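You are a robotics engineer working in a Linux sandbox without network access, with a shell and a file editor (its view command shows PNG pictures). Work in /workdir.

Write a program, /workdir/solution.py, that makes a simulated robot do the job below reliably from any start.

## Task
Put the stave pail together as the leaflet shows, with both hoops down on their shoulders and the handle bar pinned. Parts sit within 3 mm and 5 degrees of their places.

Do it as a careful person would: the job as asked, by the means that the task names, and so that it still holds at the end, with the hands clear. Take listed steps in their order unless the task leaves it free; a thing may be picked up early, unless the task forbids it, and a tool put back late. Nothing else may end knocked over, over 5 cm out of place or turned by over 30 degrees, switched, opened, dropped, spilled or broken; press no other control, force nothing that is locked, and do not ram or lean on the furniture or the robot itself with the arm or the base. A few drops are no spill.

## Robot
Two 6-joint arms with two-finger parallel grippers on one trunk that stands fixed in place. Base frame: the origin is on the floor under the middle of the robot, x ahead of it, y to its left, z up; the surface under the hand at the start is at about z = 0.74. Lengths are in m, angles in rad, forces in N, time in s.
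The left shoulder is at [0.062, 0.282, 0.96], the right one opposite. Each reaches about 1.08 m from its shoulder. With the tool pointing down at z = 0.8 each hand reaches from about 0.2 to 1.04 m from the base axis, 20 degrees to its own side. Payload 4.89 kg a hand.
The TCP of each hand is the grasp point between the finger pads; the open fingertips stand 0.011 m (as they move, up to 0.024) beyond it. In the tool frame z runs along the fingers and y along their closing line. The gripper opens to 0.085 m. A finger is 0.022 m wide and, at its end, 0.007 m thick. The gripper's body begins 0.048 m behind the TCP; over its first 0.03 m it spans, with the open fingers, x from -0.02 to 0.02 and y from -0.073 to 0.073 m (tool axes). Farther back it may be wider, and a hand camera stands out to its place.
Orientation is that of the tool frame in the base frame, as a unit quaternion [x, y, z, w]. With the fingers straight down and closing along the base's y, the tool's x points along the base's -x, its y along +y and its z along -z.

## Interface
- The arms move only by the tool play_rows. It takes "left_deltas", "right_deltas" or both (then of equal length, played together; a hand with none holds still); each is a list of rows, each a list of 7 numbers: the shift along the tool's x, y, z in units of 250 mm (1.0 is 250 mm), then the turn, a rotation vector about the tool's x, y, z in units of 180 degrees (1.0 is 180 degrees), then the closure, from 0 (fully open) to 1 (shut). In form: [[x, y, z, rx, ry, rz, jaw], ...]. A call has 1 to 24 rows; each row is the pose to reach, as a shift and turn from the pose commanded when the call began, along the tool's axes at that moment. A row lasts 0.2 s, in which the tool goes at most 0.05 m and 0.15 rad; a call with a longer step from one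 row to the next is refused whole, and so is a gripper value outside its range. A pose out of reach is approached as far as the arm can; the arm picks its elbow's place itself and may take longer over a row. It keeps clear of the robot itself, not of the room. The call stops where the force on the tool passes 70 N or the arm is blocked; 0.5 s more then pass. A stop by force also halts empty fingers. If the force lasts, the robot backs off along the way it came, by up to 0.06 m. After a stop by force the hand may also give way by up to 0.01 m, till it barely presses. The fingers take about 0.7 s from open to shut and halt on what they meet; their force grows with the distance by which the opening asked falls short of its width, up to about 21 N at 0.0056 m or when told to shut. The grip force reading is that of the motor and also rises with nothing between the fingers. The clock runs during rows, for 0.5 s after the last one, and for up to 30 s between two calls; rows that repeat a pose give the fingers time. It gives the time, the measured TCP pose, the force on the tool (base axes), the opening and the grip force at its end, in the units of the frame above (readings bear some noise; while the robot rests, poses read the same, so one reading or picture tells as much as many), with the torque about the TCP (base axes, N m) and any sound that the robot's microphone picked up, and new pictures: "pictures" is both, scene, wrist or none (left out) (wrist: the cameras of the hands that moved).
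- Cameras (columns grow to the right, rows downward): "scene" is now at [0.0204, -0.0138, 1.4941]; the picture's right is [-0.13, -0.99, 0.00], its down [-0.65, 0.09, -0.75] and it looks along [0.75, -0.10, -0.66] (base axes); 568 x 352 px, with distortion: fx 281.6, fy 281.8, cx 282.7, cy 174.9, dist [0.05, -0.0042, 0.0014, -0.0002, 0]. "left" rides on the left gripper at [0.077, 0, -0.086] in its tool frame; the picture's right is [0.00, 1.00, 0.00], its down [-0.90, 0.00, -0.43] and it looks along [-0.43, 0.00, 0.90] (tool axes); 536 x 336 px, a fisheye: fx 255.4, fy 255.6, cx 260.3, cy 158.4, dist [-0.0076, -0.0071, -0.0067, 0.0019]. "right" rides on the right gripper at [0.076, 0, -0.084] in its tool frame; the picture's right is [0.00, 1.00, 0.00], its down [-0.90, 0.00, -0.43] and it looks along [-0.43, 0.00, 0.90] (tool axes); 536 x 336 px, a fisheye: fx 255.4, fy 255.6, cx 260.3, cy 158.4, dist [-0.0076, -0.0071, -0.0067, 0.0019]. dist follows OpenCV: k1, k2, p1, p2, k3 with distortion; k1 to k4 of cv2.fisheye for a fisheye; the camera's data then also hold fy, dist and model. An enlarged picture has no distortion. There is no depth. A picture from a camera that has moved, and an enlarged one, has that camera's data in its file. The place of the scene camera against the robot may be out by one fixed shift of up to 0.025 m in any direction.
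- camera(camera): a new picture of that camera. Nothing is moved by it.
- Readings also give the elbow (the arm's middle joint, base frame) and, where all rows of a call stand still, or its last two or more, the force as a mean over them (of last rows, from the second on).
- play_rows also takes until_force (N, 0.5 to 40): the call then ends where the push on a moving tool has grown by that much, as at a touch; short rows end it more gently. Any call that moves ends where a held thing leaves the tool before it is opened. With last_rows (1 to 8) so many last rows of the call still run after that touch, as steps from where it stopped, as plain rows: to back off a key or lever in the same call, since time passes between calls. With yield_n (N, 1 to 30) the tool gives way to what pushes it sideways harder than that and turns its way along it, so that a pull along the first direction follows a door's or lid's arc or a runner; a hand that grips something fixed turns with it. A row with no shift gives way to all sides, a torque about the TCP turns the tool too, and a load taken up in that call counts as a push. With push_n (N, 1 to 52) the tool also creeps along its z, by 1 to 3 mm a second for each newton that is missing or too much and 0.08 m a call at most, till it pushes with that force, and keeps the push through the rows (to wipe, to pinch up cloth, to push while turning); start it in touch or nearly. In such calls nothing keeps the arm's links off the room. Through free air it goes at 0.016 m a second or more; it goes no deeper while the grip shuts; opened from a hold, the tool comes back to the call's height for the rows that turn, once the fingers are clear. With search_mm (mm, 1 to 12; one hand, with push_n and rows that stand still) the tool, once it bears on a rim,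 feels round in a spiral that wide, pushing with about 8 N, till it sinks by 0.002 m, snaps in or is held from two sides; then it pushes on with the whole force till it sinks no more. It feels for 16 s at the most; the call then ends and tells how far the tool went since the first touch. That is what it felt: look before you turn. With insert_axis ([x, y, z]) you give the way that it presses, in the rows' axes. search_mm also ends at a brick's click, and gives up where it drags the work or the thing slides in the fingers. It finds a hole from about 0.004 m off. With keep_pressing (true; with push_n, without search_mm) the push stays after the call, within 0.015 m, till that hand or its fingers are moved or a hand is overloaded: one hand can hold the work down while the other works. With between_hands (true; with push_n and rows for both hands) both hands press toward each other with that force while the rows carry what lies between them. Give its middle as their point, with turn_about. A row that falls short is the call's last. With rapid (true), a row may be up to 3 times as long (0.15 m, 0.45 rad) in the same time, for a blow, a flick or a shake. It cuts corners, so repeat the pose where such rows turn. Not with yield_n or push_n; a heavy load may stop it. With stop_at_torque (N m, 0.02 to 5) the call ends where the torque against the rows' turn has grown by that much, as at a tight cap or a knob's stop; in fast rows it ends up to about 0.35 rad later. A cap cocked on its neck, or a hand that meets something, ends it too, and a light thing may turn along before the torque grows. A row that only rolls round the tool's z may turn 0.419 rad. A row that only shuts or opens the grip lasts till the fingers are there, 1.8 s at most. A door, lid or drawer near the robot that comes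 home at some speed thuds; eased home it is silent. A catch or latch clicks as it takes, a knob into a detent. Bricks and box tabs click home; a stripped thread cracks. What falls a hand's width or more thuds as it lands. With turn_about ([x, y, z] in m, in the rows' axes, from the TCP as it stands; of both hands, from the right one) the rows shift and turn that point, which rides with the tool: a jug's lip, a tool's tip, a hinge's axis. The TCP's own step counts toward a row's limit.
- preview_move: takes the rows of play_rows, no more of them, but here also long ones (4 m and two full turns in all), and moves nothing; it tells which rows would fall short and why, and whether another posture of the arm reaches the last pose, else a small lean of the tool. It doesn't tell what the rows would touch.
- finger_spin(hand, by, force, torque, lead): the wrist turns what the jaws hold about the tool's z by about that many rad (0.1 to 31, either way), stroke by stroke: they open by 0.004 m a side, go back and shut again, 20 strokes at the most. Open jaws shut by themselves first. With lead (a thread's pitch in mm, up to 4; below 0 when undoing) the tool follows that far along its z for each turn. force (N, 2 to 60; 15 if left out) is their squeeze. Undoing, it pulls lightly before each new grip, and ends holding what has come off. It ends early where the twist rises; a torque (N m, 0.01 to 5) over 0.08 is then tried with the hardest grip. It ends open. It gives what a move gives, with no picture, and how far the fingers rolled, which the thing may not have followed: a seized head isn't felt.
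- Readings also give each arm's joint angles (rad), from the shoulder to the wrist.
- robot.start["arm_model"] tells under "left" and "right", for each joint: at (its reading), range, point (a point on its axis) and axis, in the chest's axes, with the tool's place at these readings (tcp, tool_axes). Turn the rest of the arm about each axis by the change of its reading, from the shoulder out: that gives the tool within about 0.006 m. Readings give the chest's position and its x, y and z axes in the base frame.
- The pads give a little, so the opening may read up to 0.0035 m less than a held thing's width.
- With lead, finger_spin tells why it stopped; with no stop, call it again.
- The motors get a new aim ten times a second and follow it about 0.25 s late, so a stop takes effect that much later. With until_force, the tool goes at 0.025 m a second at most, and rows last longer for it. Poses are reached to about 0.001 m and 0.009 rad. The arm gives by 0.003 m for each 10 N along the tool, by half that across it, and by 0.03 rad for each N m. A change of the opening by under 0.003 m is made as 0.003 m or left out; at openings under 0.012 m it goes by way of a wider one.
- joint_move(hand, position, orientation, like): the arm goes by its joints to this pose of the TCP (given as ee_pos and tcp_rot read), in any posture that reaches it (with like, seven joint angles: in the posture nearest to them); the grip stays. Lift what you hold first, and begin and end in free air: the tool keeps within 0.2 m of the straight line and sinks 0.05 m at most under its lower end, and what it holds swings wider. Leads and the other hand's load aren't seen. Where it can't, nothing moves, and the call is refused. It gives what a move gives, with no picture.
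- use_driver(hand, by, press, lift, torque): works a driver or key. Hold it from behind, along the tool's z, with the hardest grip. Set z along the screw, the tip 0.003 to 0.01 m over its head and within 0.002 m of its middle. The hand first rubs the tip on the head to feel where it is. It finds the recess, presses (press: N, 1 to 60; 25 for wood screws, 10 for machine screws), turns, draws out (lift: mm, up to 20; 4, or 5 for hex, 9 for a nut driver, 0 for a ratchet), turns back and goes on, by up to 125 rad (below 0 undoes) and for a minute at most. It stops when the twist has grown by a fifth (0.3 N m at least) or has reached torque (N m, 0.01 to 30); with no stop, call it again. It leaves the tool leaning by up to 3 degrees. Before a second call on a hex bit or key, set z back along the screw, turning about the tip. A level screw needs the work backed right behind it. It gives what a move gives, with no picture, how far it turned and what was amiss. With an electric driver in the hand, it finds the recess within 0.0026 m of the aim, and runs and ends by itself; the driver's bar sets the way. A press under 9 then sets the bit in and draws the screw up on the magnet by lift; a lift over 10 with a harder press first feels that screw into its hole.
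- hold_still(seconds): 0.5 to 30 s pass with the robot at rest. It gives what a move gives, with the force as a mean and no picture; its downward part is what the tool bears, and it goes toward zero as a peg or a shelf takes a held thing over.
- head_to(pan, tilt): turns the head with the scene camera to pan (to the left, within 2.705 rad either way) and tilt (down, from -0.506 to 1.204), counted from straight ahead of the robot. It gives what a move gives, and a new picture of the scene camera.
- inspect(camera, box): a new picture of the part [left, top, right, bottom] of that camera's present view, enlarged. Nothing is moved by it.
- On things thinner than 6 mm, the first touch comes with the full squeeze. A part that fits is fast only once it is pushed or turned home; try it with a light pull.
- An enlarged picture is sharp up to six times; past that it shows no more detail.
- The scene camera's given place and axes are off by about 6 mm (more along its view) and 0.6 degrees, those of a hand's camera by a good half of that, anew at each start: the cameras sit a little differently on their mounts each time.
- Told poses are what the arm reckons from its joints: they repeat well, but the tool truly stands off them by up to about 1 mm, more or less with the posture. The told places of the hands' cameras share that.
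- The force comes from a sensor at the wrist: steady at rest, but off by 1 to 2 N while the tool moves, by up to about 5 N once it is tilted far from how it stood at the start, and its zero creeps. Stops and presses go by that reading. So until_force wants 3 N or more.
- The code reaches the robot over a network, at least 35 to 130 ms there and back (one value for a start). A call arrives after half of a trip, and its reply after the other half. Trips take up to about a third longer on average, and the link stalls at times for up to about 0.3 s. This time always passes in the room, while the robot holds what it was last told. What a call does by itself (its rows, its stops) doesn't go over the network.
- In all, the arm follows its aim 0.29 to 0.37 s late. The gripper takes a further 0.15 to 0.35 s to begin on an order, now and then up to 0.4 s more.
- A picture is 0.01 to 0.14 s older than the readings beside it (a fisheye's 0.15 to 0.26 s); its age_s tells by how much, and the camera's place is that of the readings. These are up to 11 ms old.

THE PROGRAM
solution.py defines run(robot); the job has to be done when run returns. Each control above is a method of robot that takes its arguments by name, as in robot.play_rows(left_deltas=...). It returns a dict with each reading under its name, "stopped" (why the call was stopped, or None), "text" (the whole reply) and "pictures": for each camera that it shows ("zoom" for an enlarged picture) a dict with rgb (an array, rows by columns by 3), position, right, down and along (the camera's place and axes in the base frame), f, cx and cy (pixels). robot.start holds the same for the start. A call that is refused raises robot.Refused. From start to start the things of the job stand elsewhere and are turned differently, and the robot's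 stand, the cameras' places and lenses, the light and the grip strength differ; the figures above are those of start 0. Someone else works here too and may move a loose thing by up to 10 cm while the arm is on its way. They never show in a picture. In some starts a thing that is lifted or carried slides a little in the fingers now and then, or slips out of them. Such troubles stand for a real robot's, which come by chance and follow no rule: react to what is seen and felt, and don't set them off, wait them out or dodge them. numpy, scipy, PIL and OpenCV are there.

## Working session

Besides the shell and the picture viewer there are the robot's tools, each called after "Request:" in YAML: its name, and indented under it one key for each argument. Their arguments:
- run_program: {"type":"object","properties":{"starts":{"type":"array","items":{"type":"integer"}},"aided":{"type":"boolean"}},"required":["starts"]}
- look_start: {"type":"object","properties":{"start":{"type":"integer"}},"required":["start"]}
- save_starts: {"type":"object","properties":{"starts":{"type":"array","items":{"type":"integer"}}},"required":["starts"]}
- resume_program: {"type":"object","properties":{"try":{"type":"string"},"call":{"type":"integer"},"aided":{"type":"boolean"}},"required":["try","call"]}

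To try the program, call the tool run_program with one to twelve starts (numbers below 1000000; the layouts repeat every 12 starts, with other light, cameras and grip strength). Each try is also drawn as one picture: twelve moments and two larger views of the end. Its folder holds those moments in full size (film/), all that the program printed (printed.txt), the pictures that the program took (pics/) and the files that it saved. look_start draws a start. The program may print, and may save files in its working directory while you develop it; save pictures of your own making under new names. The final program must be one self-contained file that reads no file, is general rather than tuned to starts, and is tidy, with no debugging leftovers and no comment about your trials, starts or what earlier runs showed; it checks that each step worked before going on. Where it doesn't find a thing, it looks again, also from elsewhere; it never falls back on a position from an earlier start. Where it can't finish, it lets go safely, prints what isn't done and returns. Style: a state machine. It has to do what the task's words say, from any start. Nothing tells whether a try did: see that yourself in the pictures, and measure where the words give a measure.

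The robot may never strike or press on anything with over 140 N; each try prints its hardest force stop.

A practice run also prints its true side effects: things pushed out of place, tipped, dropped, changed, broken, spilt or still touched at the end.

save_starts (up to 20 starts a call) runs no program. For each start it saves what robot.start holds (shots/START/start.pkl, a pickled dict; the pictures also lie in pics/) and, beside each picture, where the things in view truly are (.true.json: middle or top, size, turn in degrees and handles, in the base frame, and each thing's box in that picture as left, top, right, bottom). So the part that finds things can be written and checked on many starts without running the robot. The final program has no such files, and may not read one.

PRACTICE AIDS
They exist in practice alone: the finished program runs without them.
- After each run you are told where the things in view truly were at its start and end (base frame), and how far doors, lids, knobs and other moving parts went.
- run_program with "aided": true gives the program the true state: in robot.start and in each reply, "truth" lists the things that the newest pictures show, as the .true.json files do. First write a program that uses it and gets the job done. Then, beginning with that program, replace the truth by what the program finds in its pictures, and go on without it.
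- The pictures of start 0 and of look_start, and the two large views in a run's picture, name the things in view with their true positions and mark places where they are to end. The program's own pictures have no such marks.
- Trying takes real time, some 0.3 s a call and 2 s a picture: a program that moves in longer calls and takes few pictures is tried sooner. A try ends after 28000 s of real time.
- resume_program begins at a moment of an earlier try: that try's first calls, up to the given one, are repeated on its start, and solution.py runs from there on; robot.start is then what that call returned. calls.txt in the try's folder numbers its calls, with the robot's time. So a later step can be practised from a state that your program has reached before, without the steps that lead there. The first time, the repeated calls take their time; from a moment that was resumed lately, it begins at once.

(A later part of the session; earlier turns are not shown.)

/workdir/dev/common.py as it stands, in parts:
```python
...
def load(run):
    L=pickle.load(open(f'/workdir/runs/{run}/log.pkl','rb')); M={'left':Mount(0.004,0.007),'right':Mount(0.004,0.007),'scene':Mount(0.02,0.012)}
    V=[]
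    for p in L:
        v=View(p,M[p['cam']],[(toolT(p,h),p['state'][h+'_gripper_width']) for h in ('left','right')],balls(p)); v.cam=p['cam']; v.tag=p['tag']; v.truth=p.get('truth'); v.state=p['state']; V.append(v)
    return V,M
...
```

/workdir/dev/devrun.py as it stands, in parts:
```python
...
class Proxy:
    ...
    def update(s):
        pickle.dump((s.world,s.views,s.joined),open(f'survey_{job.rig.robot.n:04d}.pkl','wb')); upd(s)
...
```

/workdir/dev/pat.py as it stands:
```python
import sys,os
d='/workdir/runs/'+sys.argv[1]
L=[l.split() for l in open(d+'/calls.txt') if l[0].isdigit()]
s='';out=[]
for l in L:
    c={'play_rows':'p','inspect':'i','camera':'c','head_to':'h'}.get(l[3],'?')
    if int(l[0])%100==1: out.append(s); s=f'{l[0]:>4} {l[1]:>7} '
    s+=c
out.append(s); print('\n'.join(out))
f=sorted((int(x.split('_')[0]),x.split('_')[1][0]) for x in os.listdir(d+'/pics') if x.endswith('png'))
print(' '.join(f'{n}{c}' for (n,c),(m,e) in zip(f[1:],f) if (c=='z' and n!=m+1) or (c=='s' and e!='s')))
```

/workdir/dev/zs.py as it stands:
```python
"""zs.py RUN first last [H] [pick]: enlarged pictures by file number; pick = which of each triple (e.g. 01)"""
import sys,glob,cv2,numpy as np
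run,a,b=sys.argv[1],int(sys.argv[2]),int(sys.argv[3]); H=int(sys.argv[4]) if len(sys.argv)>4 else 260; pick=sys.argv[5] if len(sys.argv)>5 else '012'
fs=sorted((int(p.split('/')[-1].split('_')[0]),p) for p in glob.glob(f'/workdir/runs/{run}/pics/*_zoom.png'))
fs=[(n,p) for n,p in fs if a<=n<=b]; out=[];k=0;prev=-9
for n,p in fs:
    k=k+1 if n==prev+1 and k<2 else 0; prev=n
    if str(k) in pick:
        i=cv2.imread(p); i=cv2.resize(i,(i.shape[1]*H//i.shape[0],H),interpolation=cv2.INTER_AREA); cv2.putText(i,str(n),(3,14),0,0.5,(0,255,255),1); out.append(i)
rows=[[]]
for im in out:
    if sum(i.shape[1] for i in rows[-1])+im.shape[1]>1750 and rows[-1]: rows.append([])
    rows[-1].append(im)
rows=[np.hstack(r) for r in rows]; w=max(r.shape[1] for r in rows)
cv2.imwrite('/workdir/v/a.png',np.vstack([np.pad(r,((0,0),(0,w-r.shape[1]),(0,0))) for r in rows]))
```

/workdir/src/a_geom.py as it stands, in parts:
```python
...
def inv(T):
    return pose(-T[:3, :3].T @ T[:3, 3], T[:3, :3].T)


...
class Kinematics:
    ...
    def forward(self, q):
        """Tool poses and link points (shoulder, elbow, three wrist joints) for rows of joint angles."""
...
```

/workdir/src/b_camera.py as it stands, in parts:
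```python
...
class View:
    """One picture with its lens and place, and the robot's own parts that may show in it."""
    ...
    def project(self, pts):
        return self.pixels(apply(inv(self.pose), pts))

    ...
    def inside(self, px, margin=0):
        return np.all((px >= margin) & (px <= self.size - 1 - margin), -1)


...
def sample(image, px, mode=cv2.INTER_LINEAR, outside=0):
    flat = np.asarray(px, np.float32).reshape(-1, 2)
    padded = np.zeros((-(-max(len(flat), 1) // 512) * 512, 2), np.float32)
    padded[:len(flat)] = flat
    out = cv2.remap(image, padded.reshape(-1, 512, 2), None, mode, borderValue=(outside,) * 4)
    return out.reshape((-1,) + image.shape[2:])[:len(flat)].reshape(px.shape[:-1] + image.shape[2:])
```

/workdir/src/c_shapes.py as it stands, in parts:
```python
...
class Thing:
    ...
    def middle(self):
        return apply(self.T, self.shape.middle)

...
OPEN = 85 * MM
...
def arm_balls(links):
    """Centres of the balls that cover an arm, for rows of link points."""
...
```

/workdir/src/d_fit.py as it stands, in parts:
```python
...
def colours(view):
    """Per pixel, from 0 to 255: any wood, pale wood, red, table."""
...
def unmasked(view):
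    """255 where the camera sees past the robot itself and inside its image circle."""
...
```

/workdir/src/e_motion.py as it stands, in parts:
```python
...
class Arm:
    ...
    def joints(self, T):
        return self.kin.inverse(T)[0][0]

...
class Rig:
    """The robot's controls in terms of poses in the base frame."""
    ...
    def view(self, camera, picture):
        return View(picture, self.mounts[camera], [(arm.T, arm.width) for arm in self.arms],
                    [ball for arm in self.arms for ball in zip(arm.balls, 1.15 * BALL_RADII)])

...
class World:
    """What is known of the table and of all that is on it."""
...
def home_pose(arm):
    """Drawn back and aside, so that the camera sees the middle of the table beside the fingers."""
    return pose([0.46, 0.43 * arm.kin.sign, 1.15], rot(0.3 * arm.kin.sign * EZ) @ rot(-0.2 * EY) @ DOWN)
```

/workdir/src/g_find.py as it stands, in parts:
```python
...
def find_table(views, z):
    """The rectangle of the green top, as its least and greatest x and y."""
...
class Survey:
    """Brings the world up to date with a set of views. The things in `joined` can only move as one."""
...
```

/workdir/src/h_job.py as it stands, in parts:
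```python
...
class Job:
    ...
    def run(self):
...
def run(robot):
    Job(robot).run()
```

```bash
cd /workdir && cat > dev/unaided.py <<'EOF'
"""Views of an unaided try, rebuilt from its saved pictures."""
import sys; sys.path.insert(0,'/workdir/dev')
from devrun import *
from common import draw, save
import json
from PIL import Image
class Fake:
    Refused=RuntimeError
    def __init__(s,start): s.start=pickle.load(open(f'/workdir/shots/{start}/start.pkl','rb'))
def pics(run,a,b):
    fs=sorted((int(os.path.basename(p).split('_')[0]),p) for p in glob.glob(f'/workdir/runs/{run}/pics/*.png'))
    return [(n,p) for n,p in fs if a<=n<=b]
def tour_views(run,a,b):
    rig=Rig(Fake(int(run.split('start')[1]))); out=[]
    for n,p in pics(run,a,b):
        cam=p.split('_')[-1][:-4]
        if cam not in('left','right'): continue
        pic=json.load(open(p[:-3]+'json')); pic['rgb']=np.array(Image.open(p).convert('RGB'))
        for arm in rig.arms:
            arm.T=View(pic,None).told@inv(rig.lens_poses[cam]) if arm.side==cam else home_pose(arm)
            arm.width=OPEN; arm.balls=arm_balls(arm.kin.forward(arm.joints(arm.T))[1])[0]
        v=rig.view(cam,pic); v.n=n; out.append(v)
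    return rig,out
EOF
python dev/pat.py 053_start90; cat runs/053_start90/printed.txt
```

```text
   1     1.1 hcppcpcpcpcpcpcpcpcpcpcppcpcpcppcpcpcpcpcpcpcpcpcpcppcpcpcpphciiippiiippppiiippppppiipppiiippppppppc
 101   191.8 pcpcpcpcpcpcpcpcpcppcpcpcppcpcpcpcpcpcpcpcpcpcppcpcpcpphciiippiiippppiiippppppiipppiiippppppppcpcpcp
 201   367.8 cpcpcpcpcpcpcppcpcpcppcpcpcpcpcpcpcpcpcpcppcpcpcpphciiippiiippppiiippppppiippiiippppiiippppppiipppii
 301   540.6 ippppppppcpcpcpcpcpcpcpcpcpcppcpcpcppcpcpcpcpcpcpcpcpcpcppcpcpcpphciiippiiippppppcpcpcpcpcpcpcpcpcpc
 401   721.5 ppcpcpcppcpcpcpcpcpcpcpcpcpcppcpcpcpphciiippiippppiippiiippppppiipiiippppiiippiiipppppppppcpcpcpcpcp
 501   893.8 cpcpcpcpcppcpcpcppcpcpcpcpcpcpcpcpcpcppcpcpcpphciiipppiiippppppppcpcpcpcpcpcpcpcpcpcppcpcpcppcpcpcpc
 601  1068.5 pcpcpcpcpcpcppcpcpcpphciiippiiipppppppppcpcpcpcpcpcpcpcpcpcppcpcpcppcpcpcpcpcpcpcpcpcpcppcpcpcpphcii
 701  1266.0 ipppiiippppppppcpcpcpcpcpcpcpcpcpcppcpcpcppcpcpcpcpcpcpcpcpcpcppcpcpcpphciiipppiiippppppppcpcpcpcpcp
 801  1446.7 cpcpcpcpcppcpcpcppcpcpcpcpcpcpcpcpcpcppcpcpcpphciiipppiiippppppppcpcpcpcpcpcpcpcpcpcppcpcpcppcpcpcpc
 901  1619.1 pcpcpcpcpcpcppcpcpcpphciiipppiiippppppppcpcpcpcpcpcpcpcpcpcppcpcpcppcpcpcpcpcpcpcpcpcpcppcpcpcpphcii
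1001  1814.3 ipppiiippppppppcpcpcpcpcpcpcpcpcpcppcpcpcppcpcpcpcpcpcpcpcpcpcppcpcpcpphciiippiiippppiiippiiippppppi
1101  1985.2 iipiiipiiippppiiippiippppiipiiippppiiippiippppiipiiippppiiippiippppiipiiippppiiipppiippppiipiiippppi
1201  2116.6 iippiiippppiipiiippppiiippiiippppiiipiiippppiiippiiippppiiippiiippppiiippiiippppiiippiiippppiiippiip
1301  2252.0 pppiippiiippppppiiipiiippppiiippiiippppiiippiiippppppiiipiiippppiiippiiippppiiipiiippiiipppiiippiiip
1401  2388.4 pppiiipiiippiiipppiiipppiiippppiiippiiippiiipppppiiippppiiipppppiiipppiippppiipiiippiiippiiippiiippi
1501  2515.3 ipp
0s 73s 81z 89z 99z 105z 180s 187z 195z 204z 210z 281s 288z 295z 305z 309z 316z 326z 331z 401s 408z 475s 482z 488z 492z 501z 504z 512z 517z 587s 595z 663s 670z 739s 747z 815s 823z 891s 899z 967s 975z 1043s 1051z 1119s 1126z 1133z 1138z 1147z 1151z 1155z 1162z 1167z 1173z 1176z 1183z 1188z 1194z 1197z 1205z 1210z 1216z 1219z 1226z 1232z 1238z 1241z 1248z 1253z 1260z 1263z 1270z 1275z 1283z 1287z 1294z 1299z 1306z 1311z 1318z 1323z 1330z 1335z 1342z 1347z 1353z 1357z 1366z 1371z 1378z 1383z 1390z 1395z 1404z 1408z 1415z 1420z 1427z 1431z 1436z 1442z 1447z 1454z 1458z 1464z 1470z 1476z 1483z 1488z 1493z 1501z 1508z 1516z 1522z 1528z 1531z 1536z 1541z 1546z 1551z
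pick: the fingers did not close on the long stave
pick: the fingers did not close on the long stave
Once more: the long stave has shifted in the hand
The pail is together.
```

```bash
cd /workdir && python dev/zs.py 053_start90 60 1135 230 1
```

```text
(no output)
```

```bash
cd /workdir && cat > dev/t50.py <<'EOF'
from unaided import *
rig,V=tour_views('053_start88',1618,1730)
print(len(V))
w=World(); w.table=find_table(V,0.74); print(w.table)
half=V[:len(V)//2]
s=Survey(w,half); t0=time.time(); s.update(); print(time.time()-t0)
for t in w.things: print(t.kind,t.middle.round(3),round(t.score,2),round(t.visible))
P=np.array([0.694,0.399,0.747])
for v in half:
    px=v.project(P[None])
    if v.inside(px)[0]: print(v.n,px.round(),sample(v.rgb,px),sample(colours(v),px),v.cache['gain'].round(2),sample(unmasked(v),px))
pickle.dump((w,half),open('/tmp/s88.pkl','wb'))
EOF
cd dev && python t50.py
```

```text
47
[[ 0.51  -0.675]
 [ 1.205  0.62 ]]
37.18947076797485
leaflet [ 1.074 -0.015  0.87 ] 0.8 1709
rack [0.823 0.204 0.75 ] 0.74 3892
rack [ 0.822 -0.266  0.75 ] 0.75 3958
long [0.764 0.055 0.842] 0.44 1683
long [ 0.743 -0.087  0.842] 0.45 1983
short [0.726 0.052 0.8  ] 0.47 1100
short [ 0.686 -0.043  0.814] 0.54 1265
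short [ 0.826 -0.027  0.813] 0.46 1546
wide [0.614 0.263 0.752] 0.78 1550
narrow [ 0.577 -0.311  0.747] 0.66 1698
bottom [ 0.754 -0.016  0.754] 0.53 2750
bar [ 0.573 -0.003  0.747] 0.86 2091
block [ 0.585 -0.146  0.751] 0.88 692
pin [ 0.652 -0.174  0.747] 0.83 1166
1626 [[275. 162.]] [[255 213 146]] [[255 255   0   0]] [0.71 0.8  0.85] [255]
1628 [[412. 162.]] [[254 254 244]] [[0 0 0 0]] [0.64 0.72 0.77] [255]
1630 [[456.  83.]] [[255 255 239]] [[0 0 0 0]] [0.71 0.79 0.85] [255]
1632 [[372.  28.]] [[253 253 220]] [[0 0 0 0]] [0.7  0.79 0.86] [255]
1634 [[243.  19.]] [[253 253 210]] [[1 1 0 0]] [0.7  0.8  0.86] [255]
1638 [[276. 239.]] [[255 255 217]] [[0 0 0 0]] [0.66 0.75 0.79] [255]
1640 [[248. 195.]] [[255 252 209]] [[5 5 0 0]] [0.71 0.81 0.87] [255]
1643 [[280.  89.]] [[254 254 212]] [[0 0 0 0]] [0.65 0.74 0.8 ] [255]
1646 [[525. 160.]] [[251 237 183]] [[78 78  0  0]] [0.82 0.92 0.98] [255]
1648 [[475. 162.]] [[255 255 204]] [[130 130   0   0]] [0.75 0.83 0.87] [255]
1650 [[470.  84.]] [[255 255 242]] [[0 0 0 0]] [0.66 0.73 0.76] [255]
1652 [[521.  72.]] [[255 255 231]] [[0 0 0 0]] [0.76 0.84 0.9 ] [255]
1658 [[516.  14.]] [[0 0 1]] [[0 0 0 0]] [0.81 0.9  0.97] [0]
1669 [[331. 299.]] [[255 254 213]] [[29 29  0  0]] [0.7  0.79 0.82] [0]
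1674 [[341. 156.]] [[252 245 182]] [[245 245   0   0]] [0.69 0.78 0.83] [255]
1676 [[457.  96.]] [[254 253 218]] [[0 0 0 0]] [0.7  0.79 0.85] [255]
```

```bash
cd /workdir && cat > solution.py <<'EOF'
def run(robot):
    s=robot.start
    print(s.get('text'))
    print(s['right_ee_pos'],s['right_tcp_rot'])
    robot.camera(camera='scene'); robot.camera(camera='right'); robot.camera(camera='left')
EOF
```

```text
(no output)
```

View /workdir/v/a.png

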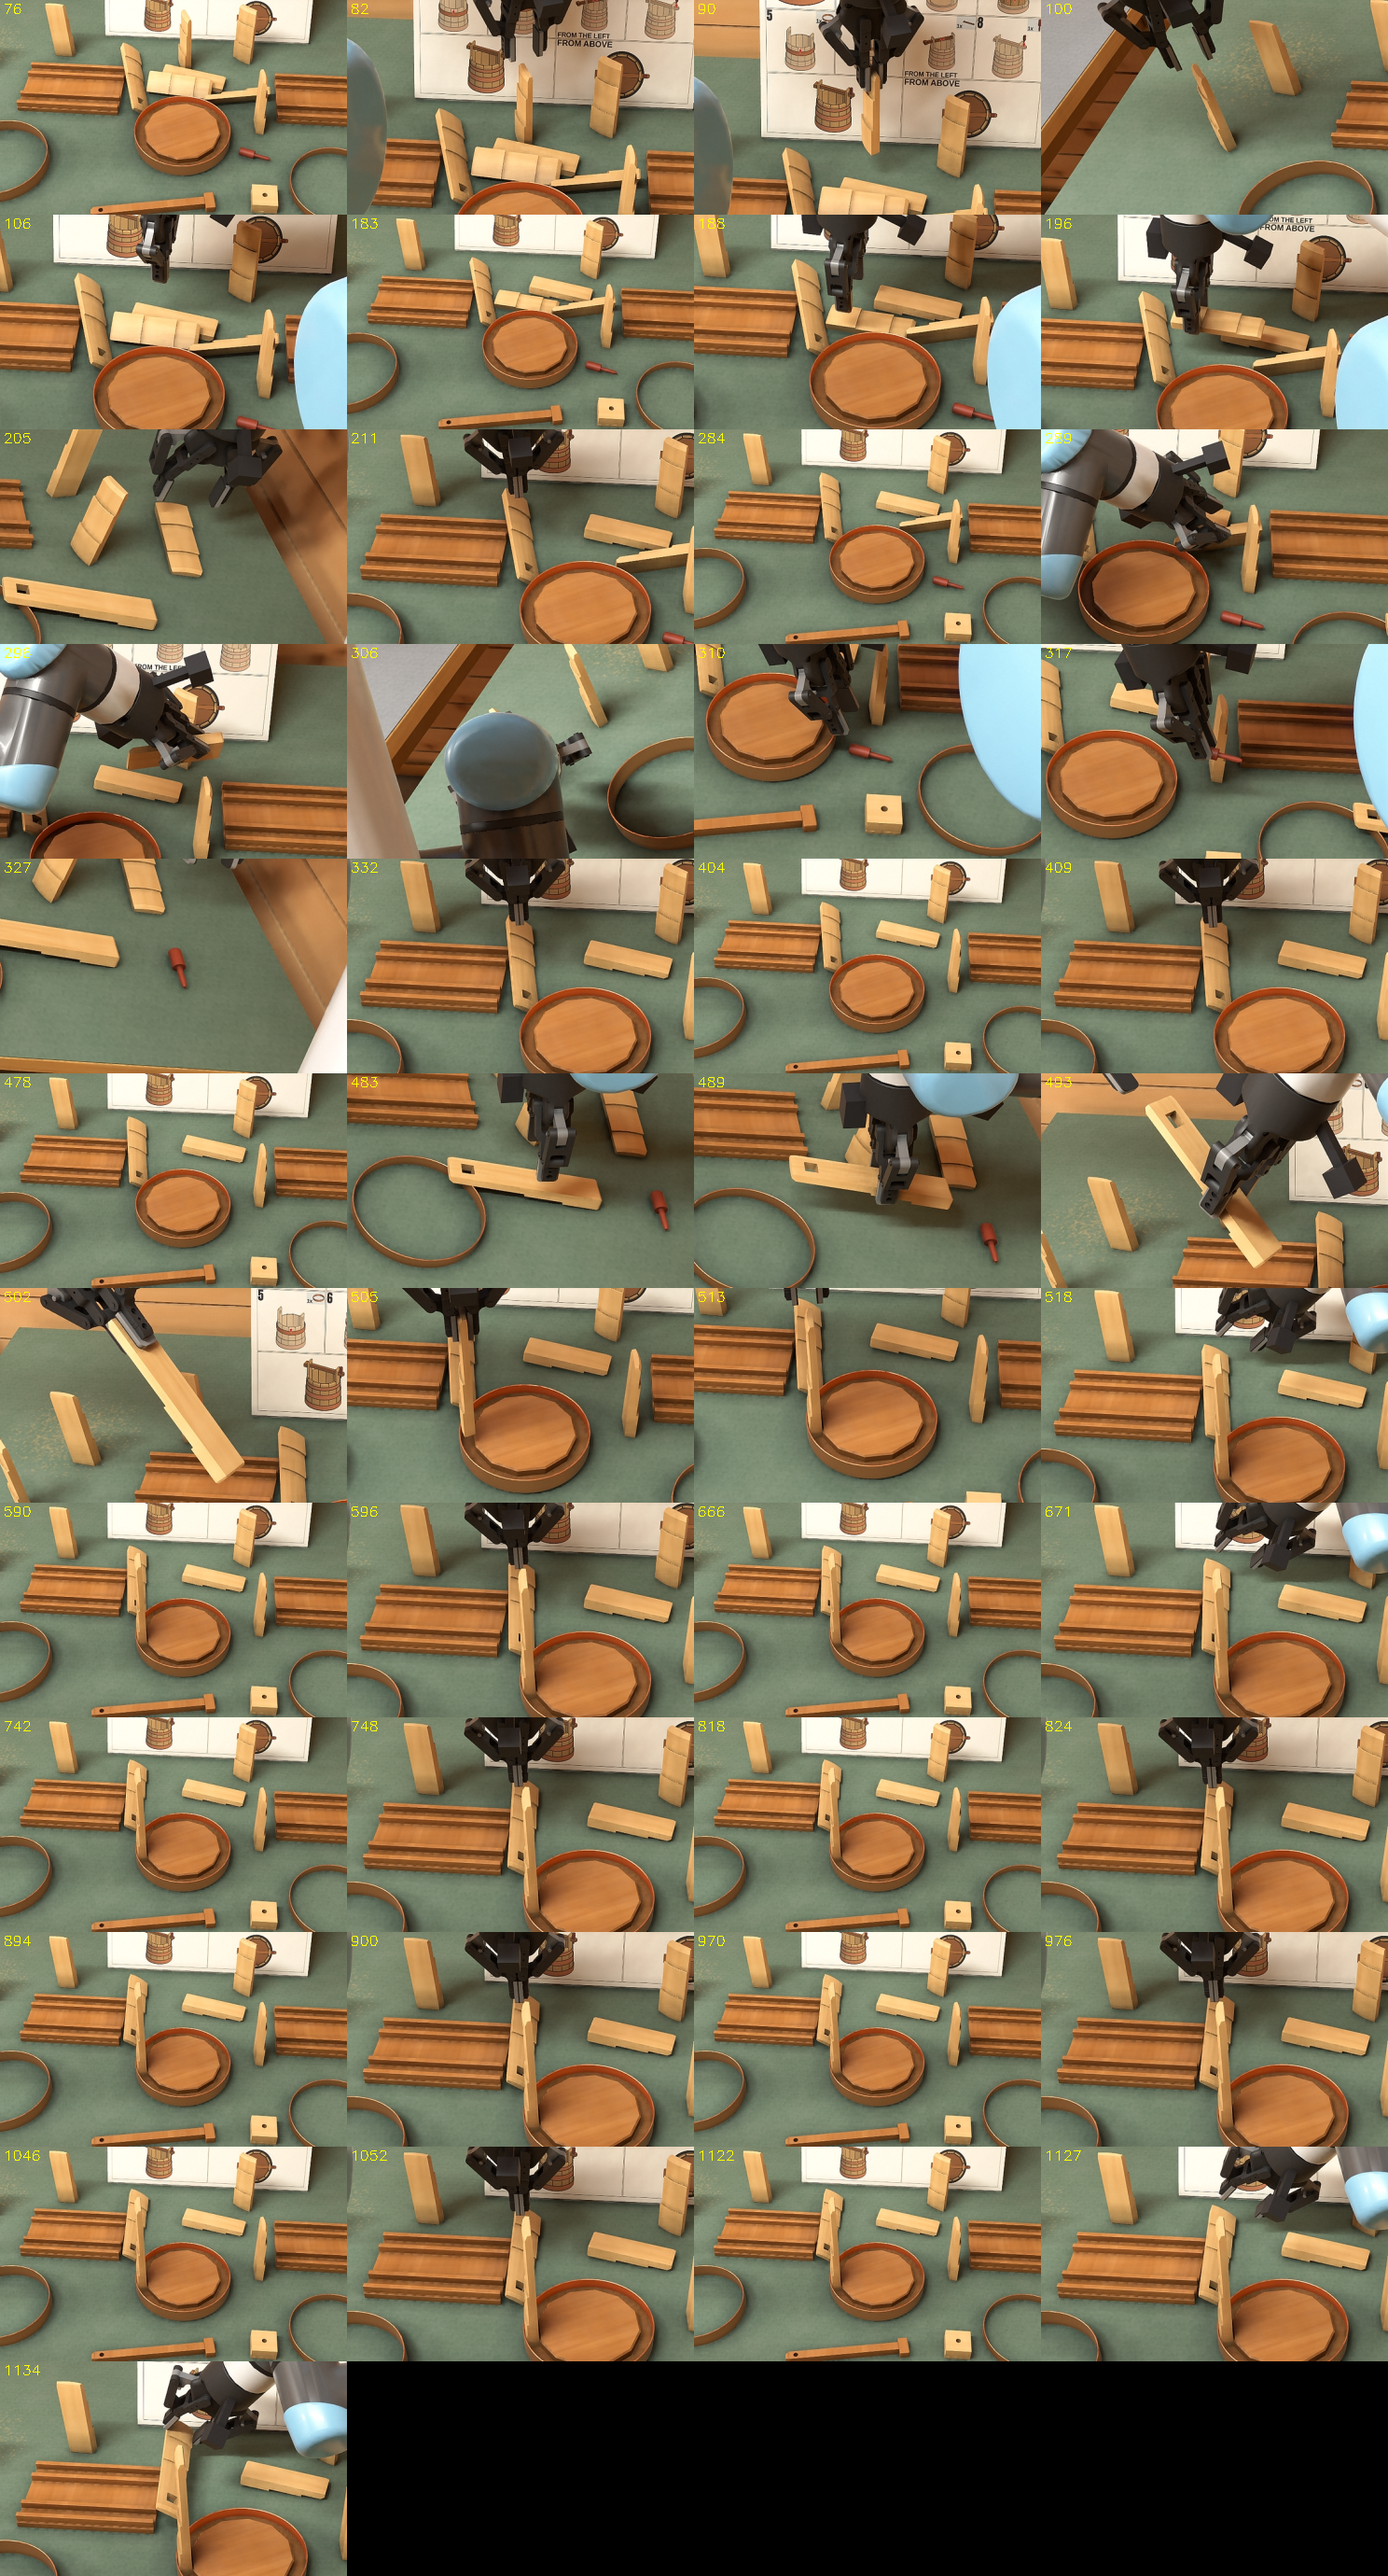

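Request:
resume_program:
  try: "053_start88"
  call: 390
  aided: true

```text
start 88: the program ran to its end; ended at 667 s after 3 calls; force stops 0; side effects: pail stave on the floor; picture: runs/055_start88/film.png
truly, at the start (base frame, m): pail bottom middle [0.752, -0.015, 0.754], turned -99.0 degrees; short stave middle [0.886, 0.071, 0.8], turned 12.0 degrees; short stave middle [0.898, -0.009, 0.8], turned -165.0 degrees; short stave middle [0.923, -0.306, 0.8], turned -24.0 degrees; long stave middle [0.738, -0.265, 0.755], turned 177.0 degrees; short stave middle [0.901, -0.156, 0.8], turned 131.0 degrees; short stave middle [0.795, -0.42, 0.8], turned -52.0 degrees; short stave middle [0.66, 0.108, 0.8], turned 4.0 degrees; short stave middle [0.918, -0.105, 0.8], turned 1.0 degrees; short stave middle [0.752, 0.321, 0.8], turned -87.0 degrees; long stave middle [0.804, 0.348, 0.75], turned 15.0 degrees; short stave middle [0.82, 0.175, 0.809], turned 173.0 degrees; short stave middle [0.979, 0.252, 0.8], turned -46.0 degrees; wide hoop middle [0.613, 0.263, 0.752], turned -49.0 degrees; narrow hoop middle [0.641, -0.29, 0.747], turned -90.0 degrees; handle bar middle [0.573, -0.003, 0.747], turned -73.0 degrees
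truly, at the end (base frame, m): pail bottom middle [0.752, -0.015, 0.754], turned -99.0 degrees; short stave middle [0.886, 0.071, 0.8], turned 12.0 degrees; short stave middle [0.898, -0.009, 0.8], turned -165.0 degrees; short stave middle [0.779, -0.082, 0.814], turned 21.0 degrees; long stave middle [0.742, -0.087, 0.843], turned -9.0 degrees; short stave middle [0.901, -0.156, 0.8], turned 131.0 degrees; short stave middle [0.795, -0.42, 0.8], turned -52.0 degrees; short stave middle [0.457, 0.09, 0.359], turned 79.0 degrees; short stave middle [0.918, -0.105, 0.8], turned 1.0 degrees; short stave middle [0.752, 0.321, 0.8], turned -87.0 degrees; long stave middle [0.763, 0.055, 0.843], turned 172.0 degrees; short stave middle [0.797, 0.041, 0.814], turned 142.0 degrees; short stave middle [0.979, 0.252, 0.8], turned -46.0 degrees; wide hoop middle [0.613, 0.263, 0.752], turned -49.0 degrees; narrow hoop middle [0.577, -0.31, 0.747], turned -92.0 degrees; handle bar middle [0.573, -0.003, 0.747], turned -73.0 degrees
clock: 666.8
left_ee_pos: [0.4602, 0.4302, 1.15]
left_tcp_rot: [-0.147, 0.984, 0.015, 0.101]
left_force: [0.0, -1.2, 0.5]
left_torque: [0.17, 0.0, 0.03]
left_gripper_width: 0.0192
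left_gripper_force: 0.2
left_joint angles: [-0.377, -0.393, 0.0, 1.927, 1.737, 1.555, -0.079]
left_elbow: [-0.089, 0.354, 1.353]
right_ee_pos: [0.6279, 0.0818, 1.0505]
right_tcp_rot: [-0.041, 0.999, 0.002, 0.0]
right_force: [0.5, 0.9, -0.6]
right_torque: [-0.14, 0.08, 0.02]
right_gripper_width: 0.0
right_gripper_force: 20.8
right_joint angles: [0.545, 0.637, 0.0, 0.956, 1.597, 1.567, 0.463]
right_elbow: [0.2731, -0.2831, 1.301]
right joints allow a turn about the tool's z of: [2.443, -3.491]
chest position: [-0.0, -0.0, 0.9599]
chest axes: [[1.0, -0.0001, -0.0001], [0.0001, 1.0, 0.0], [0.0001, 0.0, 1.0]]
head pan, tilt: [-0.021, 0.764]
stopped in row 5 (right hand): the held thing left the tool; the commanded pose is now the measured one
[0.6279, 0.0818, 1.0505] [-0.041, 0.999, 0.002, 0.0]
```

```bash
cd /workdir && cp dev/built_053.py solution.py && for d in runs/0[3-5]*_start*; do s=${d##*start}; n=$(grep -c head_to $d/calls.txt); c=$(grep -c '^[0-9]' $d/calls.txt); l=$(cat $d/printed.txt $d/log.txt 2>/dev/null | grep -c 'TROUBLE.*left the tool\|^[a-z_]*: stopped.*left the tool'); [ $c -gt 350 ] && echo "$((s%12)) ${d##*/} surveys $n calls $c slips $l"; done | sort -n | column -c 200; grep -h "drag\|TROUBLE" runs/*_start{54,66,42,30}/log.txt 2>/dev/null | cut -c1-170 | tail -40
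```

```text
[434] t=842 cpu=247 drag left short [ 0.761 -0.049  0.759] shift=[30.2 26.3  0. ] cost=1.0
[526] t=1008 cpu=277 drag left long [0.798 0.141 0.757] shift=[ 38.2 -11.7   0. ] cost=0.7
[601] t=1149 cpu=307 drag left long [0.798 0.142 0.756] shift=[ 37.9 -12.7   0. ] cost=0.7
[676] t=1289 cpu=339 drag left long [0.798 0.142 0.756] shift=[ 37.7 -13.3   0. ] cost=0.7
[751] t=1430 cpu=372 drag left long [0.798 0.142 0.756] shift=[ 37.6 -13.7   0. ] cost=0.7
[826] t=1568 cpu=404 drag left long [0.799 0.142 0.756] shift=[ 37.4 -14.2   0. ] cost=0.8
[901] t=1708 cpu=436 drag left long [0.799 0.142 0.756] shift=[ 37.2 -14.6   0. ] cost=0.9
[976] t=1845 cpu=467 drag left long [0.799 0.142 0.756] shift=[ 37.1 -15.    0. ] cost=1.0
[1051] t=1984 cpu=498 drag left long [0.799 0.143 0.756] shift=[ 36.9 -15.4   0. ] cost=1.0
!! TROUBLE [1468] pick: the short stave is not where it should be [28.9, 18.9]
[85] t=150 cpu=54 drag left short [0.81  0.033 0.75 ] shift=[39.3 -7.3  0. ] cost=3.4
[180] t=330 cpu=92 drag left long [0.796 0.142 0.757] shift=[ 38.6 -10.4   0. ] cost=0.7
[255] t=471 cpu=125 drag left short [ 0.76  -0.049  0.758] shift=[30.2 26.2  0. ] cost=1.0
[350] t=643 cpu=160 drag left long [0.798 0.141 0.756] shift=[ 37.7 -13.2   0. ] cost=4.7
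[425] t=781 cpu=193 drag left long [0.797 0.14  0.756] shift=[ 37.5 -14.    0. ] cost=9.0
[497] t=913 cpu=223 drag left long [0.798 0.141 0.756] shift=[ 37.4 -14.1   0. ] cost=13.0
[572] t=1049 cpu=254 drag left long [0.797 0.141 0.756] shift=[ 37.3 -14.4   0. ] cost=16.9
[645] t=1180 cpu=284 drag left long [0.798 0.141 0.756] shift=[ 37.1 -14.9   0. ] cost=20.9
[85] t=153 cpu=56 drag left short [0.809 0.032 0.755] shift=[ 14.5 -37.3   0. ] cost=5.8
!! TROUBLE [93] drag: the fingers do not come down on the short stave [0.0, 85.3]
[158] t=300 cpu=97 drag right short [0.811 0.032 0.748] shift=[39.2 -8.   0. ] cost=4.7
[253] t=482 cpu=136 drag left long [0.797 0.141 0.757] shift=[ 38.6 -10.4   0. ] cost=0.7
[349] t=658 cpu=177 drag left short [ 0.761 -0.049  0.759] shift=[39.2  7.8  0. ] cost=0.5
!! TROUBLE [357] drag: the fingers do not come down on the short stave [0.0, 84.9]
!! TROUBLE [752] pick: the fingers did not close on the short stave [51.5, 60.1]
!! TROUBLE [825] pick: the fingers did not close on the short stave [85.3, 60.1]
!! TROUBLE [132] pick: the fingers did not close on the long stave [59.2, 51.2]
!! TROUBLE [335] set_stave: the stave is not down in the groove [27.5, 10.2]
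!! TROUBLE [507] set_stave: the short stave is not seen in the hand [10.2, 19.2]
!! TROUBLE [606] carry: the short stave can't be fitted as it is held [10.2, 85.1]
!! TROUBLE [746] carry: stopped in row 5 (right hand): the held thing left the tool; the commanded pose is now the measured one [19.2, 0.0]
!! TROUBLE [892] pick: the fingers did not close on the short stave [60.5, 27.5]
!! TROUBLE [972] pick: the fingers did not close on the short stave [85.1, 48.3]
!! TROUBLE [1191] choose: no short stave can be reached [51.2, 19.2]
!! TROUBLE [1256] choose: no short stave can be reached [85.1, 84.8]
!! TROUBLE [1321] choose: no short stave can be reached [85.1, 84.8]
!! TROUBLE [1386] choose: no short stave can be reached [85.1, 84.8]
!! TROUBLE [1451] choose: no short stave can be reached [85.1, 84.8]
!! TROUBLE [1516] choose: no short stave can be reached [85.1, 84.8]
!! TROUBLE [1581] choose: no short stave can be reached [85.1, 84.8]bash: column: command not found
```

```bash
cd /workdir && for d in runs/0[3-5]*_start*; do s=${d##*start}; n=$(grep -c head_to $d/calls.txt); c=$(grep -c '^[0-9]' $d/calls.txt); l=$(cat $d/printed.txt $d/log.txt 2>/dev/null | grep -c 'TROUBLE.*left the tool\|^[a-z_]*: stopped.*left the tool'); [ $c -gt 350 ] && echo "L$((s%12)) ${d##*/} h$n c$c s$l"; done | sort -V | paste - - - -; for d in runs/*_start{6,30,42,54,66,78}; do [ -f $d/log.txt ] && echo $d $(grep -c " drag " $d/log.txt); done; ls runs/*start78/ | head -3; grep -n "" runs/*_start78/printed.txt
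```

```text
L0 030_start24 h12 c1445 s0	L0 033_start48 h5 c757 s0	L0 037_start60 h6 c847 s0	L0 038_start72 h10 c1136 s0
L0 050_start84 h5 c789 s1	L1 030_start25 h13 c1096 s2	L1 032_start37 h4 c634 s0	L1 038_start73 h6 c751 s1
L1 050_start85 h3 c627 s0	L2 037_start62 h3 c578 s0	L2 038_start74 h3 c560 s0	L2 046_start62 h2 c612 s0
L2 047_start62 h2 c486 s0	L2 048_start62 h2 c603 s0	L2 049_start62 h2 c596 s0	L2 050_start86 h4 c691 s2
L3 036_start51 h2 c578 s0	L3 038_start75 h5 c911 s1	L3 039_start75 h4 c754 s0	L3 040_start75 h12 c1624 s0
L3 041_start75 h5 c813 s0	L3 042_start75 h5 c850 s0	L3 050_start87 h3 c707 s0	L4 030_start28 h6 c844 s0
L4 032_start40 h4 c679 s0	L4 043_start76 h4 c633 s0	L4 053_start88 h15 c1682 s3	L4 055_start88 h5 c393 s0
L5 036_start53 h2 c532 s0	L5 043_start77 h2 c529 s0	L5 053_start89 h2 c520 s0	L6 030_start30 h16 c1583 s2
L6 032_start42 h7 c825 s0	L6 033_start54 h15 c1709 s2	L6 037_start66 h10 c1214 s0	L6 043_start78 h13 c1533 s3
L6 053_start90 h14 c1503 s0	L7 032_start43 h5 c771 s0	L7 043_start79 h6 c842 s1	L7 053_start91 h6 c854 s0
L8 036_start56 h4 c685 s1	L8 037_start56 h2 c505 s0	L8 043_start80 h3 c574 s0	L8 053_start92 h3 c594 s0
L9 033_start45 h2 c551 s0	L9 043_start81 h5 c759 s2	L9 053_start93 h3 c600 s1	L10 036_start58 h2 c508 s0
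L10 050_start82 h2 c505 s0	L11 033_start47 h2 c524 s0	L11 034_start47 h2 c402 s0	L11 035_start47 h2 c412 s0
L11 050_start83 h2 c533 s0			
runs/030_start30 0
runs/032_start42 4
runs/033_start54 11
runs/037_start66 8
calls.txt
film
film.png
1:pick: the fingers did not close on the long stave
2:hand_over: stopped in row 5 (right hand): the held thing left the tool; the commanded pose is now the measured one
3:Once more: the stave is not down in the groove
4:carry: stopped in row 5 (right hand): the held thing left the tool; the commanded pose is now the measured one
5:carry: stopped in row 5 (right hand): the held thing left the tool; the commanded pose is now the measured one
6:Once more: the short stave has shifted in the hand
7:Once more: the short stave has shifted in the hand
8:pick: the narrow hoop is not seen in the hand
9:Once more: the handle bar has shifted in the hand
10:Once more: the pin has shifted in the hand
11:The pail is together.
```

```bash
cd /workdir && python - <<'EOF'
import cv2,numpy as np
ims=[]
for n in (331,332,333,517,518,519,1126,1127,1128):
    try:
        i=cv2.imread(f'runs/053_start90/pics/{n:03d}_zoom.png'); i=cv2.resize(i,(i.shape[1]*380//i.shape[0],380)); cv2.putText(i,str(n),(3,14),0,0.5,(0,255,255),1); ims.append(i)
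    except Exception as e: print(n,e)
rows=[np.hstack(ims[k:k+3]) for k in range(0,len(ims),3)]; w=max(r.shape[1] for r in rows)
cv2.imwrite('v/a.png',np.vstack([np.pad(r,((0,0),(0,w-r.shape[1]),(0,0))) for r in rows]))
EOF
grep -v "adj\|found\|stray" runs/037_start66/log.txt | cut -c1-200 | sed -n 1,90p
```

```text
[0] t=0 cpu=0 survey 
   OFF [('short', [0.783, 0.056, 0.756], 90, 5), ('short', [0.812, 0.032, 0.747], 93, 4)]
[65] t=117 cpu=37 clear_site 
[65] t=117 cpu=43 pick left short [0.856 0.053 0.8  ] final=True cost=0.0 along=[ 0.  0. -1.] closing=[0. 1. 0.] z=117 open=30 park=True
   closed 73 10.5 [-0.1  0.1  0.9]
[77] t=137 cpu=43 park 
[85] t=150 cpu=44 clear_site 
[85] t=150 cpu=54 drag left short [0.81  0.033 0.75 ] shift=[39.3 -7.3  0. ] cost=3.4
   closed 87 0.0 [-0.1  0.1  0.5]
   stop 93 stopped in row 14 (left hand): touch; the commanded pose now lies on the row's line, as fa l [ 0.2 -0.1  1. ] [0.8105 0.0324 0.7791]
[95] t=178 cpu=54 survey 
[160] t=297 cpu=85 clear_site 
[160] t=297 cpu=89 pick right short [0.785 0.057 0.748] final=False cost=0.3 along=[ 0. -1.  0.] closing=[-1. -0. -0.] z=30 open=61 park=True
[172] t=316 cpu=90 park 
   stop 176 stopped in row 7 (right hand): touch; the commanded pose now lies on the row's line, as fa r [0.7 0.1 1.3] [ 0.7708 -0.4938  0.7695]
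[180] t=330 cpu=90 clear_site 
[180] t=330 cpu=92 drag left long [0.796 0.142 0.757] shift=[ 38.6 -10.4   0. ] cost=0.7
   closed 182 0.0 [0.2 0.5 0. ]
   stop 188 stopped in row 11 (left hand): touch; the commanded pose now lies on the row's line, as fa l [-0.9  0.1  1. ] [0.7968 0.142  0.7914]
[190] t=350 cpu=92 survey 
[255] t=471 cpu=123 clear_site 
[255] t=471 cpu=125 drag left short [ 0.76  -0.049  0.758] shift=[30.2 26.2  0. ] cost=1.0
   closed 257 0.0 [0.2 0.6 0.7]
   stop 263 stopped in row 22 (left hand): touch; the commanded pose now lies on the row's line, as fa l [-0.1 -1.3  1.3] [ 0.7613 -0.0494  0.7772]
[265] t=494 cpu=125 survey 
[330] t=613 cpu=156 clear_site 
[330] t=613 cpu=157 pick right pin [ 0.628 -0.082  0.747] final=True cost=0.2 along=[-0.91 -0.   -0.42] closing=[-0. -1. -0.] z=50 open=34 park=True
   closed 338 14.1 [ 0.5 -0.9  0.2]
[342] t=629 cpu=158 park 
   stop 346 stopped in row 7 (right hand): touch; the commanded pose now lies on the row's line, as fa r [ 0.4 -0.4  0.6] [ 0.6435 -0.4927  0.7683]
[350] t=643 cpu=159 clear_site 
[350] t=643 cpu=160 drag left long [0.798 0.141 0.756] shift=[ 37.7 -13.2   0. ] cost=4.7
   closed 352 0.0 [0.4 0.1 0.9]
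   stop 358 stopped in row 11 (left hand): touch; the commanded pose now lies on the row's line, as fa l [0.8 0.2 0.9] [0.7976 0.14   0.7892]
[360] t=664 cpu=161 survey 
[425] t=781 cpu=191 clear_site 
[425] t=781 cpu=193 drag left long [0.797 0.14  0.756] shift=[ 37.5 -14.    0. ] cost=9.0
   closed 426 0.0 [0.  0.  0.8]
   stop 432 stopped in row 12 (left hand): touch; the commanded pose now lies on the row's line, as fa l [ 0.  -0.5  2.1] [0.7983 0.1409 0.7893]
[434] t=799 cpu=193 survey 
[497] t=913 cpu=221 clear_site 
[497] t=913 cpu=223 drag left long [0.798 0.141 0.756] shift=[ 37.4 -14.1   0. ] cost=13.0
   closed 499 0.0 [0.2 0.9 0.8]
   stop 505 stopped in row 11 (left hand): touch; the commanded pose now lies on the row's line, as fa l [0.7 0.1 1.1] [0.7976 0.1405 0.7891]
[507] t=933 cpu=223 survey 
[572] t=1049 cpu=252 clear_site 
[572] t=1049 cpu=254 drag left long [0.797 0.141 0.756] shift=[ 37.3 -14.4   0. ] cost=16.9
   closed 573 0.0 [-0.1  0.4  1.1]
   stop 579 stopped in row 11 (left hand): touch; the commanded pose now lies on the row's line, as fa l [0.2 0.  1.2] [0.7978 0.1409 0.7889]
[581] t=1067 cpu=254 survey 
[645] t=1180 cpu=282 clear_site 
[645] t=1180 cpu=284 drag left long [0.798 0.141 0.756] shift=[ 37.1 -14.9   0. ] cost=20.9
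   closed 647 0.0 [0.4 0.1 1.1]
   stop 653 stopped in row 16 (left hand): touch; the commanded pose now lies on the row's line, as fa l [ 0.2 -0.3  2. ] [0.797  0.1412 0.7771]
[655] t=1201 cpu=285 survey 
[720] t=1314 cpu=311 clear_site 
[720] t=1314 cpu=311 choose 
[720] t=1314 cpu=312 pick right long [ 0.615 -0.343  0.753] final=False cost=6.0 along=[0. 1. 0.] closing=[1. 0. 0.] z=100 open=58 park=False
[730] t=1328 cpu=312 hand_over 
   closed 738 10.5 [1.4 1.2 3. ]
[744] t=1348 cpu=313 carry 
[749] t=1354 cpu=314 set_stave slot 0
   down True [ 0.4  0.1 -0.1  0.8 -1.  -0.4]
[752] t=1360 cpu=314 inspect 
[755] t=1360 cpu=314 choose 
[755] t=1360 cpu=314 pick left long [0.832 0.123 0.748] final=False cost=6.4 along=[ 0. -1.  0.] closing=[-1. -0. -0.] z=22 open=61 park=False
[767] t=1372 cpu=315 hand_over 
   closed 775 10.5 [ 0.3  0.  -0.4]
[781] t=1394 cpu=316 carry 
[787] t=1403 cpu=316 set_stave slot 6
   stop 788 stopped in row 9 (right hand): touch; the commanded pose now lies on the row's line, as fa r [-0.8 -0.9 -0.4] [ 0.6767 -0.0252  0.9195]
   down True [-0.6  0.6  0.6  5.1  1.3  1.3]
[790] t=1409 cpu=316 inspect 
[793] t=1409 cpu=317 choose 
[793] t=1409 cpu=319 pick left short [0.71 0.5  0.8 ] final=True cost=0.4 along=[-0.26  0.   -0.97] closing=[0. 1. 0.] z=119 open=30 park=False
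   closed 800 10.5 [-0.2 -0.2  1.4]
[803] t=1425 cpu=319 carry 
[808] t=1432 cpu=319 set_stave slot 11
   stop 809 stopped in row 15 (left hand): touch; the commanded pose now lies on the row's line, as fa l [-0.1  0.6  1. ] [0.6888 0.1064 0.8725]
   down True [ 0.2 -0.2  2.   0.3 -0.4 -5.1]
[811] t=1439 cpu=319 inspect 
[814] t=1439 cpu=320 choose 
[814] t=1439 cpu=321 pick right short [ 0.7   -0.091  0.8  ] final=True cost=0.4 along=[ 0.26  0.   -0.97] closing=[-0. -1. -0.] z=119 open=30 park=False
   closed 822 10.5 [-0.7 -0.9 -0.2]
[826] t=1456 cpu=322 carry 
[831] t=1462 cpu=322 set_stave slot 7
   stop 832 stopped in row 15 (right hand): touch; the commanded pose now lies on the row's line, as f r [-0.1 -1.9  0.1] [ 0.713  -0.0051  0.8727]
   down True [ 0.5  0.3  0.6  0.7 -5.  -6.7]
[834] t=1469 cpu=322 inspect 
[837] t=1469 cpu=323 choose 
```

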